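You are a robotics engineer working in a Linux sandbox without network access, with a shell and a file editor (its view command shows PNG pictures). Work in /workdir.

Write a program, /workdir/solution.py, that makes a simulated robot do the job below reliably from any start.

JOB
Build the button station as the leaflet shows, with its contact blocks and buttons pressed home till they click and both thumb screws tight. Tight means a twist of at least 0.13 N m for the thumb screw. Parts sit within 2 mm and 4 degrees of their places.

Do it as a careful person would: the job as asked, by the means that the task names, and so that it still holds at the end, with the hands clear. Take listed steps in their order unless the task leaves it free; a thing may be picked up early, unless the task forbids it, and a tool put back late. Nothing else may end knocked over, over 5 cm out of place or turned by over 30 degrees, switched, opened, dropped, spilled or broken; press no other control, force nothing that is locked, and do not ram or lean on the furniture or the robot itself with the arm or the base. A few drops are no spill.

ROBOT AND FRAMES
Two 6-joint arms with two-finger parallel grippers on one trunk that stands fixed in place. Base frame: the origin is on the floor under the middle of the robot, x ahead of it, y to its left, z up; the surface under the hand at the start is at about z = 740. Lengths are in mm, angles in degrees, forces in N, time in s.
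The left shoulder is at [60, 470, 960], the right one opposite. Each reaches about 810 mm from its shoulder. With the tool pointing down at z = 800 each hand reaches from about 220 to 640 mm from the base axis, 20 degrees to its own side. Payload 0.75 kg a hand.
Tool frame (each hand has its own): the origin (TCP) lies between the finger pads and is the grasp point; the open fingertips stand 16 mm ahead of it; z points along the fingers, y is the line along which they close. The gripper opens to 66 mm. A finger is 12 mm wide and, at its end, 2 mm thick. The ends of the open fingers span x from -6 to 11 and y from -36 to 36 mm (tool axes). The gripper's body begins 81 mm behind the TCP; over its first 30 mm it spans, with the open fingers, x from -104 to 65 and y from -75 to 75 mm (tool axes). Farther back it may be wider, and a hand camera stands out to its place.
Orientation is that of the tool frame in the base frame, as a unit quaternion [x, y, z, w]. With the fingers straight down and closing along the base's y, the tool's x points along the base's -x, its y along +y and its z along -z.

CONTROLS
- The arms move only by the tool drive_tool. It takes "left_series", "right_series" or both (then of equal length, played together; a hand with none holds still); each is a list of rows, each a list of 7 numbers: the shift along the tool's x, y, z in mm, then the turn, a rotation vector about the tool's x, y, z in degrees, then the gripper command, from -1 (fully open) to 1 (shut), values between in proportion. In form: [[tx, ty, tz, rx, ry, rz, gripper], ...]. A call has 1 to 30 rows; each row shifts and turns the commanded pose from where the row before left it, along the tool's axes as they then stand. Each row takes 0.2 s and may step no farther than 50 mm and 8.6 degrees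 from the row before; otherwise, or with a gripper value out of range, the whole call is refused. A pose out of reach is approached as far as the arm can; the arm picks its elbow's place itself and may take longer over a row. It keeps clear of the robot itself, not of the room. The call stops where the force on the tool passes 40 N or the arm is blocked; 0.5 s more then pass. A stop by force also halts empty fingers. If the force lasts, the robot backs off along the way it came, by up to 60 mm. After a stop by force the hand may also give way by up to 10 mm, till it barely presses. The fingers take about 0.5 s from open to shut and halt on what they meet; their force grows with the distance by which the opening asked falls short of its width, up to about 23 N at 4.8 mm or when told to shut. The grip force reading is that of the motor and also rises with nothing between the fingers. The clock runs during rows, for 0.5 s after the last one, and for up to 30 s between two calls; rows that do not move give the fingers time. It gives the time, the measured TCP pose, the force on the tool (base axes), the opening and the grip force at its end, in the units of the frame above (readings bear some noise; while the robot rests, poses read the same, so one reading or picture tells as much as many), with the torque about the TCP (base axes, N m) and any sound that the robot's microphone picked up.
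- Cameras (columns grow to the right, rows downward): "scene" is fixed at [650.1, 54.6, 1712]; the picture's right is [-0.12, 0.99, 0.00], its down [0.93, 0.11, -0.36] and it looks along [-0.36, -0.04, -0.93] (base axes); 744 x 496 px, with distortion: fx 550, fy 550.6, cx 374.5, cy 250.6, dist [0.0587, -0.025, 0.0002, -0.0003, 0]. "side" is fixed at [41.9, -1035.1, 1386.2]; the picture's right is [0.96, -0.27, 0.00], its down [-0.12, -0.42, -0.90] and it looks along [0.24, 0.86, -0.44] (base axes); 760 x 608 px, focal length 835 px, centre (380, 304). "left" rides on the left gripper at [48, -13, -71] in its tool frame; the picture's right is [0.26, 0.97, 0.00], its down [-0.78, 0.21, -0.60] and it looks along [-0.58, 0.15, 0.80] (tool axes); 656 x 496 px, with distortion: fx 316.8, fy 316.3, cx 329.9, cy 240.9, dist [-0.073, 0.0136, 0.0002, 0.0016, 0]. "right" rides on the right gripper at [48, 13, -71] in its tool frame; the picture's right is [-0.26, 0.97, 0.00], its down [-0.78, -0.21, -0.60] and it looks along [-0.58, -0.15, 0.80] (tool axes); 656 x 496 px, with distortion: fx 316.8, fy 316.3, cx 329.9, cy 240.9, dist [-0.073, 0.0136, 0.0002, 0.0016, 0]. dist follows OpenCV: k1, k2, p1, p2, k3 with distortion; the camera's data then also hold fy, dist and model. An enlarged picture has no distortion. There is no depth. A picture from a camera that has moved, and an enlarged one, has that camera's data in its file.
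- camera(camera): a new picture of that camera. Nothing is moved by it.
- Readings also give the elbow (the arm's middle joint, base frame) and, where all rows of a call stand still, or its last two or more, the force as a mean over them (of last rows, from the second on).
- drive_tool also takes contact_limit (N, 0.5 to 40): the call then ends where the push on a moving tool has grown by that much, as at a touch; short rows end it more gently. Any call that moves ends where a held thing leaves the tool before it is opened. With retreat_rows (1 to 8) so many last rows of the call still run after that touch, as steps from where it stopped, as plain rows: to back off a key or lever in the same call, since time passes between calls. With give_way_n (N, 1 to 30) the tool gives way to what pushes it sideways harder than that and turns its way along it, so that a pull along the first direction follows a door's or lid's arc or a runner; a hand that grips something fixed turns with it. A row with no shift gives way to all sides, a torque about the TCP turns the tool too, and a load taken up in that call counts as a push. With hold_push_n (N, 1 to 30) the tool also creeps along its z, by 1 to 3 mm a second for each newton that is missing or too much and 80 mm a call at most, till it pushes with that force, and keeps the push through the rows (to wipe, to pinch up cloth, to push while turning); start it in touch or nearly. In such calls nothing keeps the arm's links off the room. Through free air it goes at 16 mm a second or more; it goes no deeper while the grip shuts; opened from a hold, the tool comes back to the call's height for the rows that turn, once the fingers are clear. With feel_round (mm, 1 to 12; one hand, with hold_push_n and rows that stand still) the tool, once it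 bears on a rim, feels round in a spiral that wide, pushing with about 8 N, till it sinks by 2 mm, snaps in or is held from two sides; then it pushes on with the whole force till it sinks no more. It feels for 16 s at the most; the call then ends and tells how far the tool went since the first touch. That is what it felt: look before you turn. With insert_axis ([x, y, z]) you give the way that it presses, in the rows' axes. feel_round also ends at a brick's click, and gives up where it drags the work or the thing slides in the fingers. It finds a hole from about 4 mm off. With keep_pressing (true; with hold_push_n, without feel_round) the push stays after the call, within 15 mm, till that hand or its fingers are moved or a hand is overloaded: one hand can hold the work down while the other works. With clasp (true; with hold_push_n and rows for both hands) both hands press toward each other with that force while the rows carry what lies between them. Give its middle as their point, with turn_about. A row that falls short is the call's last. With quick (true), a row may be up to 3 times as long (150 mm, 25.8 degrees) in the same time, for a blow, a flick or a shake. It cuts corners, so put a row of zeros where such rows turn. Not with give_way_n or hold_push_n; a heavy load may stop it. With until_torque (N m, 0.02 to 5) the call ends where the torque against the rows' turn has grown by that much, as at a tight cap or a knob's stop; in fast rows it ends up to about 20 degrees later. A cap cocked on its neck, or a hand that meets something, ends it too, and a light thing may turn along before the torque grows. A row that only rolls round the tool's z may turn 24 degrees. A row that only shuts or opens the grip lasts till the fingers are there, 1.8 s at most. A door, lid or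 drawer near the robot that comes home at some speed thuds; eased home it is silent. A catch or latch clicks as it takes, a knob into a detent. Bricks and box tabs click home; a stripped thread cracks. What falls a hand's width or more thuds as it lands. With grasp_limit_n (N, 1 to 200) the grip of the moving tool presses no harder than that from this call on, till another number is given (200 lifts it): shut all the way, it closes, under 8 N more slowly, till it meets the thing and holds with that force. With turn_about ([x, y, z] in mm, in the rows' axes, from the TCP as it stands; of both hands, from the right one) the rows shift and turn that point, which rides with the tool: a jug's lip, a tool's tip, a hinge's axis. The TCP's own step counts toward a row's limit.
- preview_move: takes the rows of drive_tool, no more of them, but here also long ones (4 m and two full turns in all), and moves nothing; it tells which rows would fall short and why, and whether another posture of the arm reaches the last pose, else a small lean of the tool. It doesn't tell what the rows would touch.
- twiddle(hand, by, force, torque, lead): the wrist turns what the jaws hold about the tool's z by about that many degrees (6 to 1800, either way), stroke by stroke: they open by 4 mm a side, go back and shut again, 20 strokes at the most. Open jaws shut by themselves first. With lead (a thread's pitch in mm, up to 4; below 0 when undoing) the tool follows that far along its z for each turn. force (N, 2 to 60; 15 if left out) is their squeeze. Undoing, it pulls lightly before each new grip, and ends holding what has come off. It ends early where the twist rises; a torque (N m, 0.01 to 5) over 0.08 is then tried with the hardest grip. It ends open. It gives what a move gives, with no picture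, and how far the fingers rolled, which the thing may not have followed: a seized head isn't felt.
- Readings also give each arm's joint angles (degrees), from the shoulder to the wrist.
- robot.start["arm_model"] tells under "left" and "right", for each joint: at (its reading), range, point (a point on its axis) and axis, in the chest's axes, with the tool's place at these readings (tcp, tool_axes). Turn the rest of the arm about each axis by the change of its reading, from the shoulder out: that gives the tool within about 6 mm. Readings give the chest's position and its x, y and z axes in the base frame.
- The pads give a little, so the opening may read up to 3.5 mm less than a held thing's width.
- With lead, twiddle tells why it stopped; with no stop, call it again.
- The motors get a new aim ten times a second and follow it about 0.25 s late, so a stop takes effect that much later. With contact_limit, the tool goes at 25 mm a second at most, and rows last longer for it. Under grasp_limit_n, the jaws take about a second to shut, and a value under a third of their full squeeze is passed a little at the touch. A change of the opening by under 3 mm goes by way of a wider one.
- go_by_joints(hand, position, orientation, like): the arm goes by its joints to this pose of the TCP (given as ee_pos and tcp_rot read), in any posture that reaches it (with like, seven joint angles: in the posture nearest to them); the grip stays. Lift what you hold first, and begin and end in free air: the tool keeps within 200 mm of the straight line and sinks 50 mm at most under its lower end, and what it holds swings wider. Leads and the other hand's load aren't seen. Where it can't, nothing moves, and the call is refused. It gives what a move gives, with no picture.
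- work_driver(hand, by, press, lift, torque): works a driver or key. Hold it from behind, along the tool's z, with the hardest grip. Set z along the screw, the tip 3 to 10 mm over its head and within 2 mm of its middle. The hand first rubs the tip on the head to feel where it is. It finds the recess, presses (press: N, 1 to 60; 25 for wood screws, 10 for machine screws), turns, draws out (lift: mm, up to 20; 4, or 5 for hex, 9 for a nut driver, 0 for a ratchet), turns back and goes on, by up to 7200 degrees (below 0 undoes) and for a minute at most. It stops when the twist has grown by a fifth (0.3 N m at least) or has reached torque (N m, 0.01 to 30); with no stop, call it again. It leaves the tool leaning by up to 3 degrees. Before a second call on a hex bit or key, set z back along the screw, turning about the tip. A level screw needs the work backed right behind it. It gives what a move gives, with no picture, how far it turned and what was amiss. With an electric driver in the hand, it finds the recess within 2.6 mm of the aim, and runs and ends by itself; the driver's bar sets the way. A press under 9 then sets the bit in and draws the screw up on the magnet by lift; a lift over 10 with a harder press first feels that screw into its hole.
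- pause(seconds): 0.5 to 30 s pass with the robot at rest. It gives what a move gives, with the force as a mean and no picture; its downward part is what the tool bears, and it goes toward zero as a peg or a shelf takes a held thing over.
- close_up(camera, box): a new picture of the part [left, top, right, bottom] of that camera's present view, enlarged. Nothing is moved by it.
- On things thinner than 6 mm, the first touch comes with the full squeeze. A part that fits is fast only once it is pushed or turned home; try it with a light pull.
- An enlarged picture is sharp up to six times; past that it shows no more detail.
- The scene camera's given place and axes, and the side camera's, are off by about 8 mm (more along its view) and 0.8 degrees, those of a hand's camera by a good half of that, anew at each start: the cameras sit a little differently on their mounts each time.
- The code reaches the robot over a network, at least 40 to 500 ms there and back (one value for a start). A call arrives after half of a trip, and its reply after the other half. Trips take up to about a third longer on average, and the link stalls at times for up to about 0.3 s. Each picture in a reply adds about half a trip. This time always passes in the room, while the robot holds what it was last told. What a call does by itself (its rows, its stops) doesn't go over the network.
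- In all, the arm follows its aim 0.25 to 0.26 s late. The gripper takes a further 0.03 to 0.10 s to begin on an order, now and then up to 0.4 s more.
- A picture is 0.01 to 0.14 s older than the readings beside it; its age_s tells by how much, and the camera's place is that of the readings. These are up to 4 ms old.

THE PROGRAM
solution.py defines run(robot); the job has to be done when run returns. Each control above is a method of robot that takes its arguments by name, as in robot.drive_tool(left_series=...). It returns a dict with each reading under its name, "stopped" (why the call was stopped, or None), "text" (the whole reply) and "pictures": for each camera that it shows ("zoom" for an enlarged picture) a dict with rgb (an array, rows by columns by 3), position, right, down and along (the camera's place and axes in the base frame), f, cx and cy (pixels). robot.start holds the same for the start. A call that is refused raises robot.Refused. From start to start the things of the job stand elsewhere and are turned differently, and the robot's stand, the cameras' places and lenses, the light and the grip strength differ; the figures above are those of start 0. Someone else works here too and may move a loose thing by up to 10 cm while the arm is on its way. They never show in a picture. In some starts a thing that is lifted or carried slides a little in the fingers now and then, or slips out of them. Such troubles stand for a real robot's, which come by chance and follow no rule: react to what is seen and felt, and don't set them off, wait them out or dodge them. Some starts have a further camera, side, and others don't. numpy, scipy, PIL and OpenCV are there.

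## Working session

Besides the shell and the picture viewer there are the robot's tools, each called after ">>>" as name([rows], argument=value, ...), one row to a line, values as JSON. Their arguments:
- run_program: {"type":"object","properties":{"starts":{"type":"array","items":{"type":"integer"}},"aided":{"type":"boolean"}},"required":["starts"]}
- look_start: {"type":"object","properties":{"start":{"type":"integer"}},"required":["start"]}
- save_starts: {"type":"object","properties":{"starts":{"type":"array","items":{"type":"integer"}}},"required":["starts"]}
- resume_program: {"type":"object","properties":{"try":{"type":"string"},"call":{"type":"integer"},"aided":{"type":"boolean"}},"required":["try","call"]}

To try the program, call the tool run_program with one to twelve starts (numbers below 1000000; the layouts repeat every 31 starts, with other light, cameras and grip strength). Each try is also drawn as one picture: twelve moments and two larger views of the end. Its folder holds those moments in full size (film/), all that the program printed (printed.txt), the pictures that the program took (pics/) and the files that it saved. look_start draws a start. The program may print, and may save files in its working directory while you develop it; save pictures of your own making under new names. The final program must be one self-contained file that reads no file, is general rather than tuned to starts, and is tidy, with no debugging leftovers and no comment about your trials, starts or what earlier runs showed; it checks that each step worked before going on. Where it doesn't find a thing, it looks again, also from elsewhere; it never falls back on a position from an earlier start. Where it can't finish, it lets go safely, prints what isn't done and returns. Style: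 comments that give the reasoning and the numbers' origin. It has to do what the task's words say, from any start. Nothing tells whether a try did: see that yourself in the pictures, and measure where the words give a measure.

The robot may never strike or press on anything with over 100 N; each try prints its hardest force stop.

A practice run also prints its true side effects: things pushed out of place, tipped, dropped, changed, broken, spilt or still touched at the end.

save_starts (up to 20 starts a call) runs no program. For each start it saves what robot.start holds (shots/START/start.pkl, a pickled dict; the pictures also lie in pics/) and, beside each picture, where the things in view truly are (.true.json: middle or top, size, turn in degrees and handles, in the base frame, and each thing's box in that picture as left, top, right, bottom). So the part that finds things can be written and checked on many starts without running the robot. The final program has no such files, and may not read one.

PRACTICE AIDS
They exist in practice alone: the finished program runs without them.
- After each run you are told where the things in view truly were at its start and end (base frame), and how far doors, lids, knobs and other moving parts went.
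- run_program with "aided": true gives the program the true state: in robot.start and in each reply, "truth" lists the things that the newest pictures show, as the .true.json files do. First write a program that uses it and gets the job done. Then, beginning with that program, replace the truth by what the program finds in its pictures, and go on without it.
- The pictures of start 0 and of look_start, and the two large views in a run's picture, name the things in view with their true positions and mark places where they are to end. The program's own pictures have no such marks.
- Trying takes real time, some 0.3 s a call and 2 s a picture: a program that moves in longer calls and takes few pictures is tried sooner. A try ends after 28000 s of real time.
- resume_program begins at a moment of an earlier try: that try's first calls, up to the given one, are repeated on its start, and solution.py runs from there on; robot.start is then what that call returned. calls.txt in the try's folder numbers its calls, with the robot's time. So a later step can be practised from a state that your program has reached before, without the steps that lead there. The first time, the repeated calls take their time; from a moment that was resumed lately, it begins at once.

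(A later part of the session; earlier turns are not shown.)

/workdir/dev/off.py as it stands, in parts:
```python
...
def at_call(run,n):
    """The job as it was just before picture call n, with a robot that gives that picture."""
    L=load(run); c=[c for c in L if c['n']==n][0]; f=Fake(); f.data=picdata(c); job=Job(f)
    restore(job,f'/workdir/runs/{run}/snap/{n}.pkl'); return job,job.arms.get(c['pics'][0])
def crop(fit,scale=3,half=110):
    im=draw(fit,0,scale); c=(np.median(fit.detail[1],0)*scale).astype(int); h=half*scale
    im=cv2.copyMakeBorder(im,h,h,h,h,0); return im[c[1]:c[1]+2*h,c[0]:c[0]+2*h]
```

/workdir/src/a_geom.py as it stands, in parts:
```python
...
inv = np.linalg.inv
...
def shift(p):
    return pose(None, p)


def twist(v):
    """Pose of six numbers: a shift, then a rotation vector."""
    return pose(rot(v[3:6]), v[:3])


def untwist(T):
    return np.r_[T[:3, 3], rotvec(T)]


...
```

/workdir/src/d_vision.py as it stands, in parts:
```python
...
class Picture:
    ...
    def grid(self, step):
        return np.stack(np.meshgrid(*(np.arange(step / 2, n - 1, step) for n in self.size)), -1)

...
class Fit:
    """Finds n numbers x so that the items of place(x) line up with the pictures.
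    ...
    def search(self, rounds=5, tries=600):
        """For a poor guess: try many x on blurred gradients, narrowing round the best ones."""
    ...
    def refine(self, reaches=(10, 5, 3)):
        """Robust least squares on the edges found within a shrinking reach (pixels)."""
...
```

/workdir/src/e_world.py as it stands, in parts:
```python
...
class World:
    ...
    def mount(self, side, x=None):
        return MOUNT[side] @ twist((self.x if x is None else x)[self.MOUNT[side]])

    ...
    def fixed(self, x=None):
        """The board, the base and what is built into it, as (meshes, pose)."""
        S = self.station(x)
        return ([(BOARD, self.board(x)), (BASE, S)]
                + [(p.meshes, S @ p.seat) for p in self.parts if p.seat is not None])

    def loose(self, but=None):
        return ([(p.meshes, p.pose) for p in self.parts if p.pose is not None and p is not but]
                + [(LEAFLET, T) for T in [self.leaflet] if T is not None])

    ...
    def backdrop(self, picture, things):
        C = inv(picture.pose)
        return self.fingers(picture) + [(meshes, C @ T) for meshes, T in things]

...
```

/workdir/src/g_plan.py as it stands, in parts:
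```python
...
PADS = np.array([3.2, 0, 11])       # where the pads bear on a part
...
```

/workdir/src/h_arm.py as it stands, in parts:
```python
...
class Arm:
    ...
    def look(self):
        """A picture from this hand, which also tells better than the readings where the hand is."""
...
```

```bash
cd /workdir; cat dev/off.py dev/lib.py dev/mont.py dev/ed.py
```

```text
exec(open('/workdir/dev/lib.py').read())
class Fake:
    n=0
    start={f'{s}_{k}':v for s in SIDE for k,v in (('joint angles',[0.]*7),('finger_gap',66))}
    def camera(self,camera): return {'pictures':{camera:self.data}}
os.chdir('/tmp'); exec(open('/workdir/dev/devkit.py').read()); os.chdir('/workdir')
def log(*a): print(*a)
def filedata(f):
    d=json.load(open(f[:-4]+'.json')); d['rgb']=cv2.imread(f)[:,:,::-1]; return d
def at_call(run,n):
    """The job as it was just before picture call n, with a robot that gives that picture."""
    L=load(run); c=[c for c in L if c['n']==n][0]; f=Fake(); f.data=picdata(c); job=Job(f)
    restore(job,f'/workdir/runs/{run}/snap/{n}.pkl'); return job,job.arms.get(c['pics'][0])
def crop(fit,scale=3,half=110):
    im=draw(fit,0,scale); c=(np.median(fit.detail[1],0)*scale).astype(int); h=half*scale
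    im=cv2.copyMakeBorder(im,h,h,h,h,0); return im[c[1]:c[1]+2*h,c[0]:c[0]+2*h]
import glob, pickle, time, sys, os, json
for _f in sorted(glob.glob('/workdir/src/[a-z]_*.py')):
    exec(compile(open(_f).read(), _f, 'exec'))
np.set_printoptions(precision=2, suppress=True, linewidth=170)
def draw(fit, k=0, scale=1):
    edges, uv, miss, w = fit.detail
    o = sum(len(e.owner) for e in edges[:k]); e = edges[k]; n = len(e.owner)
    im = (np.clip(e.picture.rgb, 0, 1) * 255).astype(np.uint8)[:, :, ::-1].copy()
    im = cv2.resize(im, None, fx=scale, fy=scale, interpolation=cv2.INTER_CUBIC)
    for p, m, ww, a in zip(uv[o:o+n], miss[o:o+n], w[o:o+n], e.across):
        c = (0, 255, 0) if ww > .4 else (0, 255, 255) if ww > .1 else (0, 0, 255)
        P = ((p + .5) * scale - .5) * 16
        cv2.circle(im, tuple(int(v) for v in P), 14, c, -1, cv2.LINE_AA, 4)
    return im
def grid(ims, cols, name='/workdir/view/a.png', sc=1):
    h = max(i.shape[0] for i in ims); w = max(i.shape[1] for i in ims)
    S = np.zeros(((len(ims) + cols - 1) // cols * h, cols * w, 3), np.uint8)
    for k, im in enumerate(ims):
        S[k // cols * h:k // cols * h + im.shape[0], k % cols * w:k % cols * w + im.shape[1]] = im
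    if sc != 1: S = cv2.resize(S, None, fx=sc, fy=sc, interpolation=cv2.INTER_AREA if sc < 1 else cv2.INTER_CUBIC)
    cv2.imwrite(name, S)
def bgr(rgb): return (np.clip(rgb, 0, 1) * 255).astype(np.uint8)[:, :, ::-1].copy()
def load(run):
    L=[json.loads(l) for l in open(f'/workdir/runs/{run}/calls.jsonl')]
    last=L[0]['r']
    for c in L:
        if 'clock' in c['r']: last=c['r']
        c['read']=last; c['run']=run
    files=sorted((f for f in glob.glob(f'/workdir/runs/{run}/pics/*.json') if not os.path.basename(f).startswith('000') and 'true' not in f),key=lambda f:int(os.path.basename(f).split('_')[0]))
    cs=[c for c in L[1:] if c['pics']]
    for c,f in zip(cs,files[max(0,len(files)-len(cs)):]): c['file']=f[:-5]
    return L
def picdata(c,cam=None):
    cam=cam or c['pics'][0]
    b=c.get('file') or f"/workdir/runs/{c['run']}/pics/000_{cam}"
    d=json.load(open(b+'.json')); d['rgb']=cv2.imread(b+'.png')[:,:,::-1]
    return d
def jq(r,side): return np.array(r[side+'_joint angles'])[[0,1,3,4,5,6]]
def rp(r,side): return pose(Rotation.from_quat(r[side+'_tcp_rot']).as_matrix(),r[side+'_ee_pos'])
def sources(meshes, local):
    """for each local point: global vertex ids and t of the nearest edge"""
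    off=np.cumsum([0]+[len(m.points) for m in meshes]); V=np.vstack([m.points for m in meshes])
    E=np.vstack([m.edges[:,:2]+o for m,o in zip(meshes,off)])
    a=V[E[:,0]].astype('f'); d=(V[E[:,1]]-V[E[:,0]]).astype('f'); loc=local.astype('f')
    t=np.clip((loc@d.T-(a*d).sum(1))/(d*d).sum(1),0,1)
    dist=sum((loc[:,None,k]-a[None,:,k]-t*d[None,:,k])**2 for k in range(3))
    i=dist.argmin(1)
    return E[i,0],E[i,1],t[np.arange(len(i)),i]
def dims_step(fits, make, D, keys, item=0, prior=1.0):
    """one Gauss-Newton step on the dimensions; fits are refined Fits"""
    M=make(D); V=np.vstack([m.points for m in M])
    dV=[(np.vstack([m.points for m in make({**D,k:D[k]+.01})])-V)/.01 for k in keys]
    H=np.eye(len(keys))/prior**2; g=np.zeros(len(keys))
    for f in fits:
        edges,uv,miss,w=f.detail
        _,J=f.linear(edges); items=f.place(f.x)
        A=np.einsum('ni,nik->nk',np.vstack([e.across for e in edges]),J)
        Bs=[]
        for e,it in zip(edges,items):
            i0,i1,t=sources(M,e.local); p0=e.pixels(it); own=(np.isin(e.owner,item))[:,None]
            Bs.append(np.stack([((e.picture.project(e.points(it,own*.01*(d[i0]*(1-t[:,None])+d[i1]*t[:,None])))-p0)*e.across).sum(1)/.01 for d in dV],1))
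        Bm=np.vstack(Bs)
        sigma=np.concatenate([np.hypot(0.5,0.2*e.picture.f/e.depth) for e in edges]); W=.25*w/sigma**2
        Haa=A.T*W@A+np.eye(A.shape[1]); Hab=A.T*W@Bm; ga=A.T*W@miss-f.x
        H+=Bm.T*W@Bm-Hab.T@np.linalg.solve(Haa,Hab); g+=Bm.T*W@miss-Hab.T@np.linalg.solve(Haa,ga)
    s=np.linalg.solve(H,g); sd=np.sqrt(np.diag(inv(H)))
    print(' '.join(f'{k}={D[k]+a:.2f}({b:.2f})' for k,a,b in zip(keys,s,sd)))
    return {**D,**{k:D[k]+a for k,a in zip(keys,s)}}
def survey(p, items, step=9):
    u,v=np.meshgrid(np.arange(4,p.size[0]-4,step),np.arange(4,p.size[1]-4,step)); uv=np.stack([u,v],-1).astype(float)
    d,o,pa,n=cast(items,p.rays(uv.reshape(-1,2)))
    return p.at(uv,p.raw).reshape(-1,3),o,pa,n
def mat_gain(p,items):
    c,o,pa,n=survey(p,items); m=(o>=0)&(pa==MATERIALS.index('mat')); c=c[m]
    c=c[(c[:,2]>1.2*c[:,0])&(c[:,2]>.22)]
    return np.median(c,0)/PAINT['mat'] if len(c)>50 else None
def boardpose(c,L):
    for d in L[:c['n']+1][::-1]:
        for t in d['r'].get('truth',[]):
            if t['name']=='station kit board': return pose(rot([0,0,t['yaw']+90]),[*t['centre'][:2],0])
def dims_multi(fits, make, D, keys, prior=1.0):
    """make(D) gives one mesh list per fitted item"""
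    def verts(D): return [np.vstack([m.points for m in M]) for M in make(D)]
    MM=make(D); V=verts(D); dV=[[(a-b)/.01 for a,b in zip(verts({**D,k:D[k]+.01}),V)] for k in keys]
    H=np.eye(len(keys))/prior**2; g=np.zeros(len(keys))
    for f in fits:
        edges,uv,miss,w=f.detail
        _,J=f.linear(edges); items=f.place(f.x)
        A=np.einsum('ni,nik->nk',np.vstack([e.across for e in edges]),J)
        Bs=[]
        for e,it in zip(edges,items):
            if not len(e.owner): continue
            off=np.zeros((len(keys),len(e.owner),3))
            for k,M in enumerate(MM):
                m=e.owner==k
                if m.any():
                    i0,i1,t=sources(M,e.local[m])
                    for j,d in enumerate(dV): off[j,m]=d[k][i0]*(1-t[:,None])+d[k][i1]*t[:,None]
            p0=e.pixels(it)
            Bs.append(np.stack([((e.picture.project(e.points(it,.01*o))-p0)*e.across).sum(1)/.01 for o in off],1))
        Bm=np.vstack(Bs)
        sigma=np.concatenate([np.hypot(0.5,0.2*e.picture.f/e.depth) for e in edges]); W=.25*w/sigma**2
        Haa=A.T*W@A+np.eye(A.shape[1]); Hab=A.T*W@Bm; ga=A.T*W@miss-f.x
        H+=Bm.T*W@Bm-Hab.T@np.linalg.solve(Haa,Hab); g+=Bm.T*W@miss-Hab.T@np.linalg.solve(Haa,ga)
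    s=np.linalg.solve(H,g); sd=np.sqrt(np.diag(inv(H)))
    print(' '.join(f'{k}={D[k]+a:.2f}({b:.2f})' for k,a,b in zip(keys,s,sd)))
    return {**D,**{k:D[k]+a for k,a in zip(keys,s)}}
import sys, cv2, numpy as np
# usage: mont.py out cols scale files...
out=sys.argv[1]; cols=int(sys.argv[2]); sc=float(sys.argv[3])
ims=[]
for f in sys.argv[4:]:
    im=cv2.imread(f)
    im=cv2.resize(im,None,fx=sc,fy=sc,interpolation=cv2.INTER_AREA if sc<1 else cv2.INTER_CUBIC)
    cv2.putText(im,f.split('/')[-1][:-4],(3,14),0,0.5,(0,255,255),1)
    ims.append(im)
h=max(i.shape[0] for i in ims); w=max(i.shape[1] for i in ims)
rows=(len(ims)+cols-1)//cols
S=np.zeros((rows*h,cols*w,3),np.uint8)
for k,im in enumerate(ims):
    S[k//cols*h:k//cols*h+im.shape[0],k%cols*w:k%cols*w+im.shape[1]]=im
cv2.imwrite(out,S)
class E:
    def __init__(s,p): s.p='/workdir/'+p; s.s=open(s.p).read()
    def rep(s,a,b):
        assert s.s.count(a)==1,(s.s.count(a),a); s.s=s.s.replace(a,b); open(s.p,'w').write(s.s); return s
    def between(s,a,b,new):
        i=s.s.index(a); j=s.s.index(b,i) if b else len(s.s); s.s=s.s[:i]+new+s.s[j:]; open(s.p,'w').write(s.s); return s
```

```bash
cd /workdir; sed -n '/^\[95\]/,/^\[380\]/p' runs/025_start63/log.txt | cut -c1-170 | awk 'NR<50 || /\[(28[0-9]|29[0-9]|3[0-9][0-9])\]/' | grep -v 'learn.*True' ; python - <<'E'
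import json
L=[json.loads(l) for l in open('runs/025_start63/calls.jsonl')]
for c in L[345:380]:
    r=c['r']
    if c['call']=='drive_tool':
        rows=c['args'].get('right_series') or c['args'].get('left_series')
        print(c['n'],round(sum(x[5] for x in rows),1),rows[-1][6].__round__(2),r['right_joint angles'],r['right_finger_gap'],r['right_grip_force'],r['right_torque'],r['right_force'],[l for l in r['text'].split('\n') if l.startswith('heard')])
E
```

```text
[95] MOVE cover   right final 10.8 w 58 tilt 35 35 at [573. -18. 778.]  cpu 66
[98] found cover [('cover', 2070, 0.88, 0), ('cover', 2069, 0.88, 0)] [-2.1  2.3  1.1]
[98] MOVE cover checked  right final 10.8 w 58 tilt 35 35 at [571. -16. 779.]  cpu 69
[102] take off [-0.3  0.4 -0.7  0.4 -0.1  0.2]
[105] aim [ 3.7  2.2 -7.2] [ 8.5  0.   0.8  0.   1.3 -1.7 -1.7] sup 0.78
[107] learn right  False sup 0.68 n 128 chi 0.2 moved [-0.  0.  0.  0.  0.  0.] board [499.8  17.5  -0.2  -0.3   0.1   0.1] 0.3s
[107] learn right  False sup 0.68 n 129 chi 0.2 moved [-0.  0.  0.  0.  0.  0.] board [499.8  17.5  -0.2  -0.3   0.1   0.1] 1.0s
[107] TROUBLE the picture does not show both the cover and its place
[111] MOVE cover  held right final 7.8 w 58.6 tilt 35 35 at [433. -10. 856.]  cpu 73
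[113] aim [  0.7  -0.6 -15.3] [15.4  0.   1.7  0.   1.  -1.3 -1.5] sup 0.79
[115] learn right  False sup 0.66 n 126 chi 0.6 moved [-0. -0.  0.  0.  0.  0.] board [499.8  17.5  -0.2  -0.3   0.1   0.1] 0.3s
[115] learn right  False sup 0.66 n 128 chi 0.2 moved [-0. -0.  0.  0.  0.  0.] board [499.8  17.5  -0.2  -0.3   0.1   0.1] 1.0s
[115] TROUBLE the picture does not show both the cover and its place
[119] MOVE cover  held right final 7.8 w 58.6 tilt 35 35 at [434. -11. 852.]  cpu 77
[121] aim [  0.2   0.3 -15.3] [15.3  0.   1.8  0.   1.4 -1.4 -1.5] sup 0.78
[123] learn right  False sup 0.66 n 130 chi 0.9 moved [ 0. -0.  0.  0. -0. -0.] board [499.7  17.6  -0.2  -0.3   0.1   0.1] 0.3s
[123] learn right  False sup 0.67 n 130 chi 0.3 moved [ 0. -0.  0.  0. -0. -0.] board [499.7  17.6  -0.2  -0.3   0.1   0.1] 1.2s
[123] TROUBLE the picture does not show both the cover and its place
[127] MOVE cover  held right final 7.8 w 58.6 tilt 35 35 at [432. -11. 853.]  cpu 81
[129] aim [  1.2   0.4 -14.4] [14.5  0.   1.6  0.   1.4 -1.4 -1.9] sup 0.79
[131] learn right  False sup 0.67 n 126 chi 0.5 moved [ 0. -0.  0. -0. -0. -0.] board [499.7  17.6  -0.1  -0.3   0.1   0.1] 0.3s
[131] learn right  False sup 0.66 n 129 chi 0.4 moved [ 0. -0.  0. -0. -0. -0.] board [499.7  17.6  -0.1  -0.3   0.1   0.1] 1.0s
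[131] TROUBLE the picture does not show both the cover and its place
[135] MOVE cover  held right stage 14.2 w 58.6 tilt 35 35 at [433. -11. 854.] ([524.0, -42.0], 0) cpu 85
[141] MOVE cover   right final 4.0 w 58 tilt 20 20 at [524. -48. 780.]  cpu 87
[143] found cover [('cover', 2842, 0.85, 0), ('cover', 2842, 0.85, 0)] [ 1.4 -0.2  1. ]
[143] MOVE cover checked  right final 4.2 w 58 tilt 20 20 at [525. -49. 781.]  cpu 89
[147] take off [ 1.8  0.9 -2.9  0.9  0.2 -0.1]
[150] aim [ 5.1  2.4 -1.6] [ 5.9  0.   0.   0.  -0.2 -1.3 -0.6] sup 0.83
[152] aim [ 0.2  1.7 -1.1] [ 1.9  0.   0.   0.   0.3 -0.4 -0.1] sup 0.83
[154] aim [-0.1  1.4 -0.9] [ 1.5  0.   0.   0.   0.5 -0.2 -0.5] sup 0.83
[156] aim [ 0.6  0.5 -1.4] [ 1.2  0.   0.   0.  -0.  -0.3 -0. ] sup 0.83
[157] entered cover  e [ 0.2 -0.1  1.  -0.1 -0.5 -0.3] z 8.0
[158] TROUBLE the cover has missed its place
[162] MOVE cover  held right final 5.7 w 58.8 tilt 20 21 at [445.  11. 846.]  cpu 95
[164] aim [ 2.8  1.8 -3.3] [ 4.3  0.   0.   0.  -0.2 -1.1  0.1] sup 0.84
[282] aim [ 5.6  4.1 -6.7] [ 8.8  0.   0.   0.  -0.1 -2.2 -0.4] sup 0.85
[284] aim [-1.2 -0.3 -4.4] [ 0.9  0.   0.   0.   0.3 -0.1 -0.3] sup 0.83
[285] entered cover  e [ 0.3 -0.   1.2 -0.2  0.2  0.1] z 3.1
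[290] measure cover [ 0.1  0.4  0.9 -0.3  0.2 -0.3] sup 0.87 z 16.9
[290] MOVE first thumb screw   right stage 15.8 w 19.5 tilt 17 10 at [ 604. -193.  769.] ([457.0, -134.0], 90) cpu 155
[292] found first thumb screw [('black', 169, 0.64, 80), ('black', 166, 0.59, 90), ('black', 163, 0.58, 89)] [-0.3  2.4  1.6]
[292] MOVE first thumb screw checked  right final 12.8 w 19.5 tilt 25 65 at [ 601. -185.  774.]  cpu 158
[296] take off [ 0.2  2.2 -2.3 -0.9 -1.1 -0.1]
[300] aim [ 7.2  3.9 -8.7] [13.2  1.5  4.3  0.  -8.1  4.1  8.1] sup 0.81
[302] aim [ 0.1 -0.1 -4.4] [ 1.5  0.   0.   0.  -0.4 -0.2 -0.1] sup 0.81
[304] aim [ 0.5 -0.1 -3. ] [ 1.8  0.   0.   0.  -0.5 -0.   0.1] sup 0.82
[306] aim [-0.  -0.7 -3.7] [ 0.9  0.   0.   0.  -0.3 -0.  -0.1] sup 0.82
[308] aim [ 0.5 -0.7 -3. ] [ 1.8  0.   0.   0.  -0.4  0.1  0.2] sup 0.82
[310] aim [-0.3 -1.1 -4.8] [ 0.5  0.   0.   0.  -0.1  0.   0.2] sup 0.81
[312] stand [   0.9 -100.3   46.5] 1.3 sup 0.84
[318] measure first thumb screw [ 1.  -0.3  0.3  0.1 -0.4  1.1] sup 0.79 z 14.3
[321] measure first thumb screw [ 0.8 -0.4 -0.   0.1 -0.4  0.3] sup 0.73 z 14.3
[321] aim [0.1 1.1 0.5] [ 1.   0.  -0.   0.   0.2 -0.2 -0.1] sup 0.73
[326] twist -0.02 320.0
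[327] measure first thumb screw [ 0.6 -0.3 -0.5  0.1 -0.5  0.8] sup 0.69 z 13.8
[327] aim [-0.  -0.3  1.5] [ 0.7  0.  -0.   0.  -0.   0.2  0. ] sup 0.69
[332] twist -0.02 320.0
[333] measure first thumb screw [ 0.6  0.2 -0.8  0.4 -0.4 -2. ] sup 0.71 z 13.0
[333] aim [0.7 0.7 2.3] [ 0.3  0.  -0.   0.   0.  -0.1 -0. ] sup 0.71
[338] twist -0.02 320.0
[339] measure first thumb screw [ 0.7 -0.5 -1.   0.  -0.3 -1.7] sup 0.68 z 12.0
[339] aim [-0.3 -0.1  1.9] [ 0.9  0.  -0.   0.   0.   0.2 -0. ] sup 0.68
[344] twist 0.02 320.0
[345] measure first thumb screw [ 0.8 -0.9 -0.8 -0.  -0.2 -2.1] sup 0.68 z 11.2
[345] aim [0.1 0.2 1.6] [ 0.3  0.  -0.   0.   0.   0.1 -0. ] sup 0.68
[360] twist 0.53 338.98
[369] twist 0.61
[378] twist 0.61
[381] MOVE second thumb screw   left final 11.9 w 19.5 tilt 29 65 at [605. 144. 770.]  cpu 169
[384] found second thumb screw [('black', 142, 0.69, 90), ('black', 140, 0.67, 90), ('black', 139, 0.74, 88)] [-0.8  1.3  0. ]
[384] MOVE second thumb screw checked  left final 12.0 w 19.5 tilt 29 65 at [604. 145. 770.]  cpu 172
[388] take off [-0.7 -1.4  1.1  0.3 -0.4  0.1]
[391] aim [ -1.4   0.3 -17.3] [17.3  0.   2.2  0.  -1.1 -0.3  2.1] sup 0.86
[393] aim [-0.4 -0.  -2.4] [ 0.6  0.   0.   0.  -0.1 -0.1  0.1] sup 0.84
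[395] aim [ 0.5 -0.3  0.2] [ 1.1  0.   0.   0.  -0.3  0.1  0.3] sup 0.86
[397] aim [ 0.7 -0.5  0.1] [ 1.7  0.   0.   0.  -0.5  0.1  0.5] sup 0.86
[399] aim [ 0.7  0.7 -0.2] [ 1.5  0.   0.   0.  -0.3  0.3 -0. ] sup 0.84
346 -160.0 0.05 [43.8, 47.8, 0.0, 60.0, 4.6, 72.7, -159.7] 31.5 0.0 [-0.06, 0.11, 0.01] [1.0, 0.5, 0.1] []
347 0.0 1.0 [43.9, 47.8, 0.0, 60.0, 4.7, 72.6, -159.9] 18.0 33.5 [0.15, 0.16, 0.0] [-0.5, -1.4, -0.5] []
348 139.0 1.0 [43.8, 47.8, 0.0, 60.0, 4.7, 72.7, -21.7] 18.3 33.0 [0.05, 0.12, -0.01] [-0.5, 0.1, -0.3] []
349 20.0 1.0 [43.9, 47.8, 0.0, 60.0, 4.7, 72.7, -1.6] 18.3 32.6 [0.0, 0.22, -0.02] [0.7, 0.7, -0.6] []
350 20.0 1.0 [43.9, 47.8, 0.0, 60.0, 4.8, 72.7, 18.2] 18.3 32.7 [0.16, 0.17, 0.03] [-0.2, 0.3, 1.1] []
351 20.0 1.0 [43.9, 47.8, 0.0, 60.0, 4.8, 72.7, 38.6] 18.3 32.7 [0.19, 0.21, 0.03] [-0.2, 0.0, -0.4] []
352 20.0 1.0 [43.9, 47.9, 0.0, 60.0, 4.8, 72.7, 58.2] 18.3 33.0 [0.21, 0.14, 0.03] [-0.4, 1.2, -0.1] []
353 20.0 1.0 [43.9, 47.9, 0.0, 60.0, 4.9, 72.6, 78.5] 18.3 33.2 [0.09, 0.13, 0.01] [0.9, 1.2, 0.7] []
354 20.0 1.0 [43.8, 47.9, 0.0, 60.0, 4.9, 72.6, 98.2] 18.3 33.4 [0.14, -0.05, 0.05] [-0.9, -1.0, 0.0] []
355 20.0 1.0 [43.8, 47.9, 0.0, 60.0, 4.9, 72.6, 118.3] 18.3 33.4 [0.08, 0.02, 0.0] [-1.9, -0.7, 0.2] []
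356 20.0 1.0 [43.8, 47.9, 0.0, 60.0, 4.9, 72.6, 138.5] 18.3 32.4 [0.07, 0.07, 0.02] [-0.5, -0.3, -0.2] []
357 20.0 1.0 [43.8, 47.9, 0.0, 60.0, 4.8, 72.6, 158.2] 18.3 33.3 [0.12, 0.11, -0.02] [-1.1, -1.4, 0.6] []
358 20.0 1.0 [43.9, 47.9, 0.0, 60.0, 4.9, 72.7, 175.3] 18.3 33.0 [-0.06, 0.18, -0.01] [1.2, 0.3, -0.6] []
359 0.0 0.05 [43.8, 47.9, 0.0, 60.0, 4.8, 72.6, 175.6] 31.1 0.1 [-0.04, 0.14, 0.0] [1.1, 0.5, 1.2] []
360 -179.0 0.05 [43.7, 47.9, 0.0, 60.0, 5.0, 72.6, -3.3] 31.1 0.0 [0.09, -0.1, -0.01] [-3.0, -2.8, 0.1] []
361 0.0 1.0 [43.8, 47.9, 0.0, 60.0, 5.0, 72.6, -3.5] 18.1 33.5 [0.0, 0.07, -0.03] [0.2, -0.6, -0.8] []
362 3.0 1.0 [43.8, 47.9, 0.0, 60.0, 5.0, 72.7, -0.7] 18.1 32.6 [0.23, -0.05, 0.03] [-3.4, -3.0, -0.2] []
363 3.0 1.0 [43.8, 47.9, 0.0, 60.0, 5.0, 72.7, 2.1] 18.1 32.8 [0.04, 0.12, 0.0] [-0.1, -0.3, 0.8] []
364 3.0 1.0 [43.8, 47.9, 0.0, 60.0, 5.0, 72.7, 5.1] 18.1 33.0 [0.27, -0.04, 0.01] [-3.5, -3.8, -0.2] []
365 3.0 1.0 [43.8, 47.9, 0.0, 60.0, 5.0, 72.7, 8.1] 18.1 33.5 [0.04, 0.2, 0.02] [-1.0, 0.3, 0.2] []
366 3.0 1.0 [43.7, 47.9, 0.0, 60.0, 5.0, 72.7, 10.9] 18.1 32.5 [0.27, -0.07, 0.0] [-4.4, -3.6, -0.1] []
367 3.0 1.0 [43.7, 47.9, 0.0, 60.0, 5.0, 72.7, 14.0] 18.1 32.7 [0.32, -0.02, 0.07] [-5.0, -3.3, 0.6] []
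368 0.0 0.05 [43.7, 47.9, 0.0, 60.0, 5.0, 72.7, 14.3] 32.1 0.1 [-0.05, 0.14, 0.02] [0.7, 1.7, 0.2] []
369 -18.0 0.05 [43.7, 47.9, 0.0, 60.0, 5.0, 72.8, -3.3] 32.1 0.0 [0.0, 0.06, -0.04] [-0.5, -1.8, -0.9] []
370 0.0 1.0 [43.8, 47.9, 0.0, 59.9, 5.0, 72.8, -3.3] 18.5 32.8 [-0.02, 0.09, 0.04] [0.6, 0.5, 1.0] []
371 3.0 1.0 [43.8, 47.9, 0.0, 60.0, 5.0, 72.7, -1.0] 18.5 33.1 [0.02, 0.26, 0.04] [2.1, 1.8, 4.1] []
372 3.0 1.0 [43.8, 47.9, 0.0, 60.0, 5.0, 72.7, 2.1] 18.5 32.9 [0.27, -0.06, 0.0] [-3.9, -4.0, 0.1] []
373 3.0 1.0 [43.8, 47.9, 0.0, 60.0, 5.0, 72.8, 4.9] 18.5 33.3 [0.17, 0.07, 0.03] [-1.0, -0.5, -0.5] []
374 3.0 1.0 [43.8, 47.9, 0.0, 60.0, 5.0, 72.8, 8.0] 18.5 32.6 [0.07, 0.08, 0.03] [-1.2, -1.2, 0.4] []
375 3.0 1.0 [43.8, 47.9, 0.0, 60.0, 5.0, 72.7, 11.0] 18.5 33.0 [0.14, 0.13, 0.04] [-1.8, -1.4, 0.8] []
376 3.0 1.0 [43.8, 47.9, 0.0, 60.0, 5.0, 72.7, 14.0] 18.5 32.9 [0.2, 0.05, 0.06] [-2.3, -2.1, -0.8] []
377 0.0 0.05 [43.8, 47.9, 0.0, 60.0, 5.0, 72.7, 14.4] 31.5 0.1 [-0.04, 0.13, 0.04] [0.5, 1.4, 0.4] []
378 -18.0 0.05 [43.8, 47.9, 0.0, 60.0, 4.9, 72.6, -3.4] 31.5 0.1 [-0.06, 0.13, 0.0] [1.6, 1.6, 0.1] []
379 -3.3 0.05 [43.7, 47.9, 0.0, 60.0, 4.9, 72.5, -6.7] 31.5 0.0 [-0.08, 0.12, -0.02] [3.9, 3.7, -0.7] []
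```

```bash
cd /workdir; python - <<'E'
import json
L=[json.loads(l) for l in open('runs/025_start63/calls.jsonl')]
print(L[358]['r']['text'][-600:])
print([ (c['n'],c['r']['text'][:200]) for c in L[1:] if 'short' in c['r'].get('text','')][:5])
E
ls runs/025_start63/pics/*.png | sed 's/.*\///' | sort -n | tr '\n' ' ' | cut -c1-1500; P=runs/025_start63/pics; python dev/mont.py view/a.png 2 1 $P/107_right.png $P/156_right.png $P/158_right.png $P/284_right.png
```

```text
ht_ee_pos: [442.5, -79.8, 825.9]
right_tcp_rot: [0.916, 0.399, -0.019, -0.036]
right_force: [1.2, 0.3, -0.6]
right_torque: [-0.06, 0.18, -0.01]
right_finger_gap: 18.3
right_grip_force: 33.0
right_joint angles: [43.9, 47.9, 0.0, 60.0, 4.9, 72.7, 175.3]
right_elbow: [248.2, -288.2, 1117.1]
right hand out of reach, approached as far as the arm can: row 1 (row 1: joint 6 at its end (1 is at the shoulder); short by 1.0 mm and 3.0 degrees)
right joints allow a turn about the tool's z of: [0.0, -350.0]
chest position: [-0.1, -0.1, 959.8]
chest axes: [[1.0, 0.0, 0.0], [0.0, 1.0, 0.0], [0.0, 0.0, 1.0]]
[(358, 'clock: 653.4\nleft_ee_pos: [251.9, 559.3, 1083.7]\nleft_tcp_rot: [-0.181, 0.983, 0.006, 0.016]\nleft_force: [-0.4, -1.0, -0.2]\nleft_torque: [-0.04, 0.0, 0.01]\nleft_finger_gap: 28.7\nleft_grip_force: 0.0\nl')]
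000_left.png 000_right.png 000_scene.png 000_side.png 003_scene.png 006_left.png 008_left.png 011_left.png 016_right.png 020_right.png 023_right.png 026_scene.png 027_zoom.png 028_zoom.png 030_zoom.png 032_zoom.png 033_zoom.png 034_zoom.png 036_zoom.png 037_zoom.png 040_right.png 050_right.png 052_right.png 061_left.png 071_left.png 073_left.png 082_left.png 090_left.png 092_left.png 094_left.png 097_left.png 104_left.png 112_left.png 114_left.png 123_right.png 130_right.png 133_right.png 139_right.png 141_right.png 148_right.png 150_right.png 157_right.png 159_right.png 165_right.png 172_right.png 179_right.png 182_right.png 184_right.png 186_right.png 188_right.png 194_right.png 197_right.png 199_right.png 201_right.png 207_right.png 209_right.png 212_right.png 214_right.png 216_right.png 218_right.png 224_right.png 227_right.png 229_right.png 231_right.png 233_right.png 235_right.png 242_right.png 248_right.png 255_right.png 257_right.png 260_right.png 262_right.png 264_right.png 270_right.png 272_right.png 274_right.png 277_right.png 283_right.png 285_right.png 287_right.png 289_right.png 296_right.png 298_right.png 300_right.png 306_right.png 312_right.png 320_right.png 322_right.png 324_right.png 328_right.png 330_right.png 339_right.png 341_right.png 343_right.png 345_right.png 347_right.png 349_right.png 351_right.png 358_right.png 361_right.png 367_right.png 374_right.png 380_right.png 386_right.png 427_left.png 434_left.png 436_left.png 438_left.png 440_left.png 442[ WARN:0@0.019] global loadsave.cpp:275 findDecoder imread_('runs/025_start63/pics/107_right.png'): can't open/read file: check file path/integrity
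Traceback (most recent call last):
  File "/workdir/dev/mont.py", line 7, in <module>
    im=cv2.resize(im,None,fx=sc,fy=sc,interpolation=cv2.INTER_AREA if sc<1 else cv2.INTER_CUBIC)
cv2.error: OpenCV(4.12.0) /io/opencv/modules/imgproc/src/resize.cpp:4208: error: (-215:Assertion failed) !ssize.empty() in function 'resize'
```

View /workdir/view/a.png

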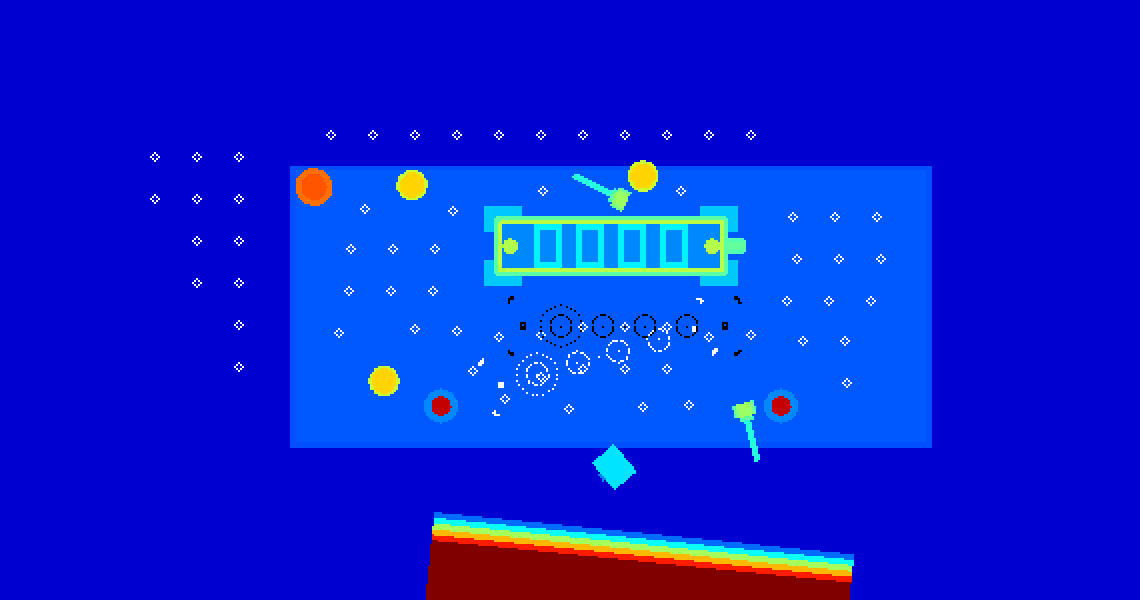

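```bash
cd /workdir; cat > dev/pc.py <<'E'
# usage: pc.py run cols scale calls...   (pictures by the recorder's call numbers)
import sys,json,glob,os,subprocess
run=sys.argv[1]; L=[json.loads(l) for l in open(f'/workdir/runs/{run}/calls.jsonl')]
files=sorted((f for f in glob.glob(f'/workdir/runs/{run}/pics/*.png') if not os.path.basename(f).startswith('000')),key=lambda f:int(os.path.basename(f).split('_')[0]))
cs=[c['n'] for c in L[1:] if c['pics']]; m=dict(zip(cs,files[max(0,len(files)-len(cs)):]))
subprocess.run(['python','/workdir/dev/mont.py','/workdir/view/a.png',sys.argv[2],sys.argv[3]]+[m[int(n)] for n in sys.argv[4:]])
E
python dev/pc.py 025_start63 2 1 107 156 158 284; sed -n '/^\[141\]/,/^\[290\]/p' runs/025_start63/log.txt | grep -v -e aim -e TROUBLE | awk '!/learn/ || NR%4==0' | cut -c1-150
```

```text
[141] MOVE cover   right final 4.0 w 58 tilt 20 20 at [524. -48. 780.]  cpu 87
[143] found cover [('cover', 2842, 0.85, 0), ('cover', 2842, 0.85, 0)] [ 1.4 -0.2  1. ]
[143] MOVE cover checked  right final 4.2 w 58 tilt 20 20 at [525. -49. 781.]  cpu 89
[147] take off [ 1.8  0.9 -2.9  0.9  0.2 -0.1]
[154] learn right  True sup 0.67 n 165 chi 0.4 moved [ 0.3  0.1 -0.2  0.   0.   0. ] board [500.3  17.1  -0.1  -0.3  -0.    0.1] 0.3s
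[157] entered cover  e [ 0.2 -0.1  1.  -0.1 -0.5 -0.3] z 8.0
[162] MOVE cover  held right final 5.7 w 58.8 tilt 20 21 at [445.  11. 846.]  cpu 95
[169] entered cover  e [ 0.1  0.5  0.6 -0.4 -0.1 -0.2] z 8.9
[174] MOVE cover  held right final 6.0 w 58.8 tilt 21 22 at [445.  11. 848.]  cpu 100
[178] learn right  True sup 0.67 n 167 chi 0.2 moved [ 0.1  0.  -0.2  0.   0.  -0. ] board [500.2  17.   -0.1  -0.2   0.    0.1] 0.3s
[185] entered cover  e [ 0.   0.3  0.9  0.  -0.4 -0.6] z 9.0
[190] MOVE cover  held right final 6.6 w 58.8 tilt 22 23 at [444.  12. 849.]  cpu 108
[194] learn right  True sup 0.66 n 160 chi 0.2 moved [ 0.1  0.  -0.2  0.  -0.   0. ] board [500.1  17.   -0.1  -0.2   0.    0.1] 0.3s
[201] entered cover  e [ 0.1  0.3  0.4 -0.1  0.2 -0.1] z 9.9
[206] MOVE cover  held right stage 14.6 w 58.8 tilt 23 24 at [445.  11. 850.] ([522.0, -42.0], 0) cpu 118
[212] MOVE cover   right final 3.9 w 58 tilt 20 20 at [522. -48. 781.]  cpu 120
[214] found cover [('cover', 2598, 0.81, 0), ('cover', 2596, 0.81, 0)] [ 0.6 -1.6  0.9]
[214] MOVE cover checked  right final 4.0 w 58 tilt 20 20 at [522. -50. 781.]  cpu 122
[218] take off [ 1.1 -0.3 -1.7  0.2 -0.9  0.1]
[227] learn right  True sup 0.67 n 166 chi 0.2 moved [ 0.2  0.1 -0.3  0.  -0.   0. ] board [500.1  16.7  -0.1   0.3   0.3   0.2] 0.4s
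[228] entered cover  e [ 0.3 -0.1  0.9 -0.1 -0.5 -0.5] z 8.1
[233] MOVE cover  held right final 3.5 w 58.5 tilt 19 20 at [444.  12. 848.]  cpu 129
[235] learn right  True sup 0.67 n 186 chi 1.2 moved [-0.1 -0.3  0.7 -0.  -0.  -0. ] board [500.   16.6  -0.1   0.3   0.3   0.2] 0.4s
[240] entered cover  e [ 0.1  0.2  1.1 -0.3 -0.2 -0.3] z 8.9
[241] learn right  True sup 0.64 n 149 chi 0.1 moved [ 0.2  0.1 -0.1  0.   0.   0. ] board [500.   16.6  -0.1   0.3   0.3   0.2] 0.3s
[245] MOVE cover  held right final 3.7 w 58.5 tilt 20 21 at [443.   8. 846.]  cpu 134
[251] learn right  True sup 0.68 n 165 chi 1.1 moved [-0.1  0.1 -0.6  0.  -0.   0. ] board [499.9  16.6  -0.1   0.3   0.3   0.2] 0.4s
[252] entered cover  e [ 0.   0.3  0.8 -0.1 -0.2 -0.4] z 9.2
[257] MOVE cover  held right final 4.2 w 58.5 tilt 21 22 at [446.  11. 849.]  cpu 140
[259] learn right  True sup 0.67 n 178 chi 2.4 moved [-0.4 -0.3  1.6 -0.1 -0.1 -0.1] board [499.9  16.6  -0.1   0.3   0.3   0.2] 0.3s
[262] entered cover  e [ 0.1  0.2  1.  -0.1 -0.5 -0.5] z 8.4
[267] MOVE cover  held right stage 14.5 w 58.5 tilt 22 23 at [444.  10. 847.] ([522.0, -42.0], 0) cpu 145
[273] MOVE cover   right final 3.9 w 58 tilt 20 20 at [522. -48. 780.]  cpu 146
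[275] found cover [('cover', 2658, 0.8, 0), ('cover', 2657, 0.8, 0)] [-0. -1.  1.]
[275] MOVE cover checked  right final 4.0 w 58 tilt 20 20 at [522. -49. 781.]  cpu 148
[279] take off [ 1.   1.  -2.5  0.2 -0.8 -0.1]
[284] learn right  True sup 0.67 n 167 chi 0.2 moved [ 0.1  0.  -0.1  0.  -0.   0. ] board [500.2  16.2  -0.1   0.4   0.6   0.2] 0.2s
[285] entered cover  e [ 0.3 -0.   1.2 -0.2  0.2  0.1] z 3.1
```

View /workdir/view/a.png

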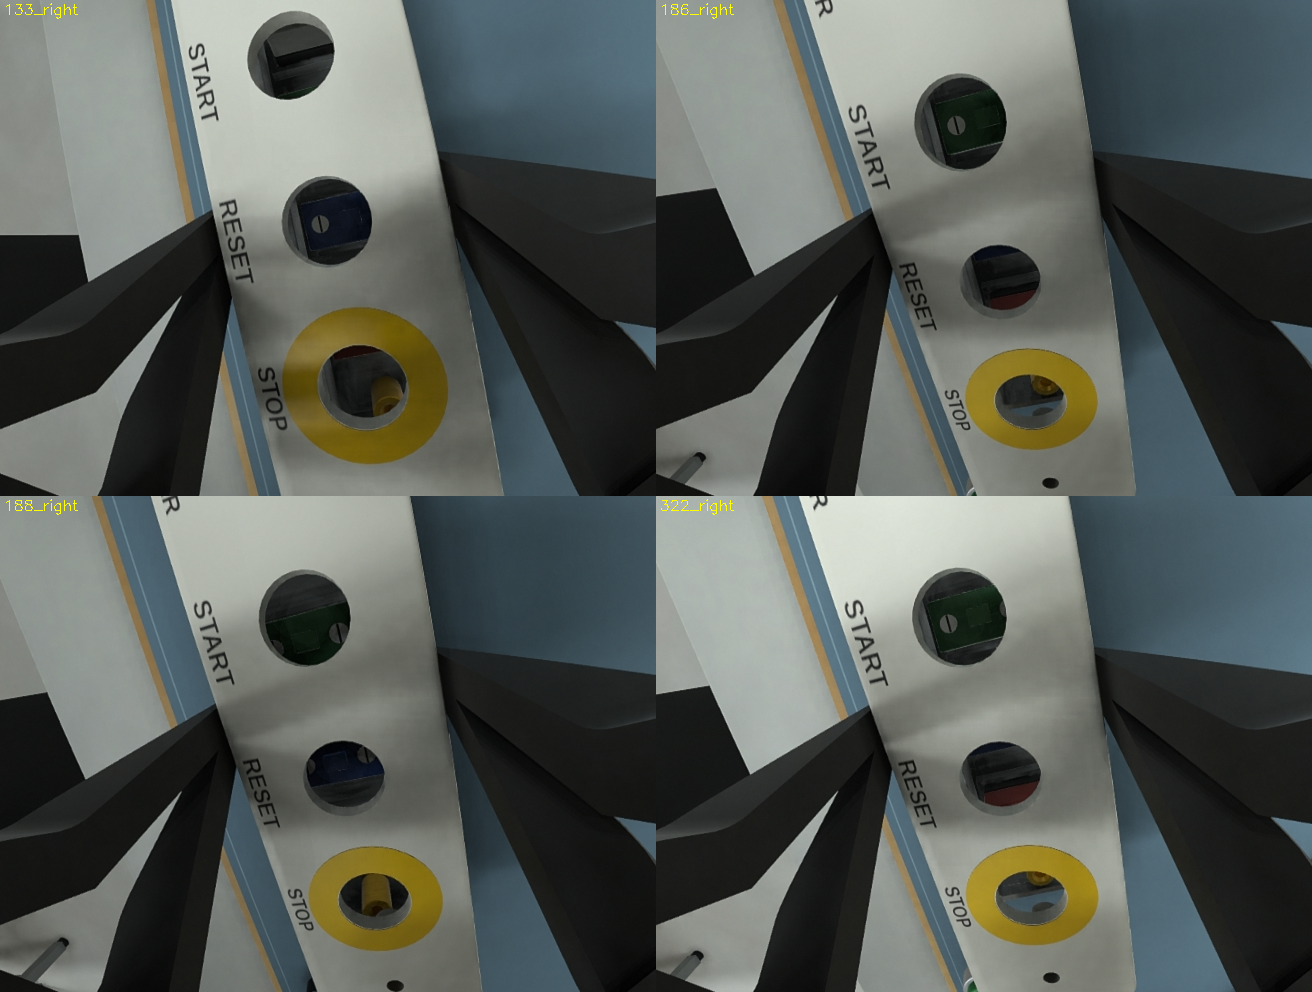

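```bash
cd /workdir; python dev/pc.py 025_start74 3 0.75 501 503 515 517 521 577
```

```text
(no output)
```

View /workdir/view/a.png

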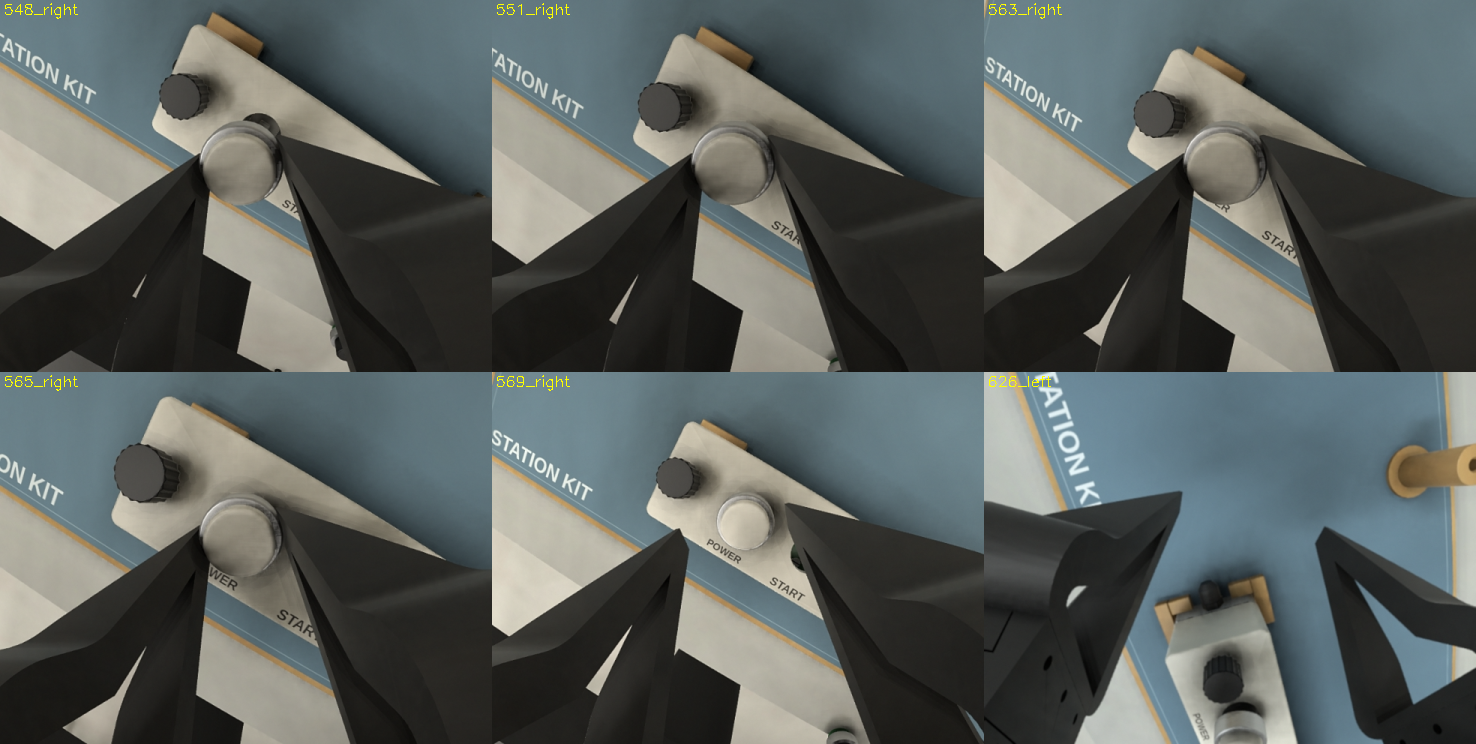

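```bash
cd /workdir; export OMP_NUM_THREADS=1; cat > /tmp/t1.py <<'E'
exec(open('/workdir/dev/off.py').read())
run=sys.argv[1]; ims=[]
for n in map(int,sys.argv[2:]):
    job,arm=at_call(run,n); world,part=job.world,arm.part
    picture=arm.look()
    pads, held = inv(world.mount(arm.side)) @ shift(PADS), shift(-PADS) @ inv(arm.hold)
    behind = world.backdrop(picture, world.fixed() + world.loose())
    print(n,'hold',untwist(held).round(1), held[:3,2].round(2))
    def fitted(doubt): return Fit([picture], lambda x: [[(part.meshes, pads @ twist(x * doubt) @ held)] + behind],6, spacing=5, tolerance=22)
    for k,d in enumerate(([0.5, 0.3, 0.5, 0.4, 0.7, 0.7],[3.5, 0.3, 3.5, 0.7, 8, 1.5],[5, 1, 5, 7, 18, 9])):
        f=fitted(d); f=f.refine((6,4,3)) if k==0 else f.search().refine((10,6,4,3))
        print('  ',k,(f.x*d).round(1),round(f.support,2),f.count,round(f.x@f.x,1)); ims.append(crop(f,3,70))
grid(ims,3)
E
python /tmp/t1.py 025_start74 501 503 509 | grep -v learn
```

```text
501 hold [ -4.5  -0.   19.6  -0.  164.9   0. ] [ 0.26  0.   -0.97]
   0 [-0.2  0.3 -0.1  0.  -0.4  0.1] 0.34 170 1.9
   1 [-0.2  0.3 -1.2 -0.  -5.2  0. ] 0.42 168 1.4
   2 [  0.2   0.5  -1.8  -5.1 -15.8   4.1] 0.41 161 1.9
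503 hold [ -6.5   0.3  17.9  -0.  159.8  -0. ] [ 0.35 -0.   -0.94]
   0 [-0.   0.2  0.1 -0.   0.2 -0. ] 0.36 164 0.4
   1 [-2.5 -0.3  2.4 -0.  -5.8 -0. ] 0.49 154 2.5
   2 [-2.6 -0.4  2.5  0.8 -6.2 -0.1] 0.5 155 0.8
509 hold [-10.8  -0.   19.6   0.  154.   -0. ] [ 0.44 -0.   -0.9 ]
   0 [-0.  -0.1  0.1  0.1 -0.2  0.1] 0.51 153 0.3
   1 [-0.1 -0.1  0.2  0.2 -1.   0.5] 0.52 152 0.2
   2 [-0.1 -0.1  0.2  1.6  0.1 -1.5] 0.54 146 0.1
```

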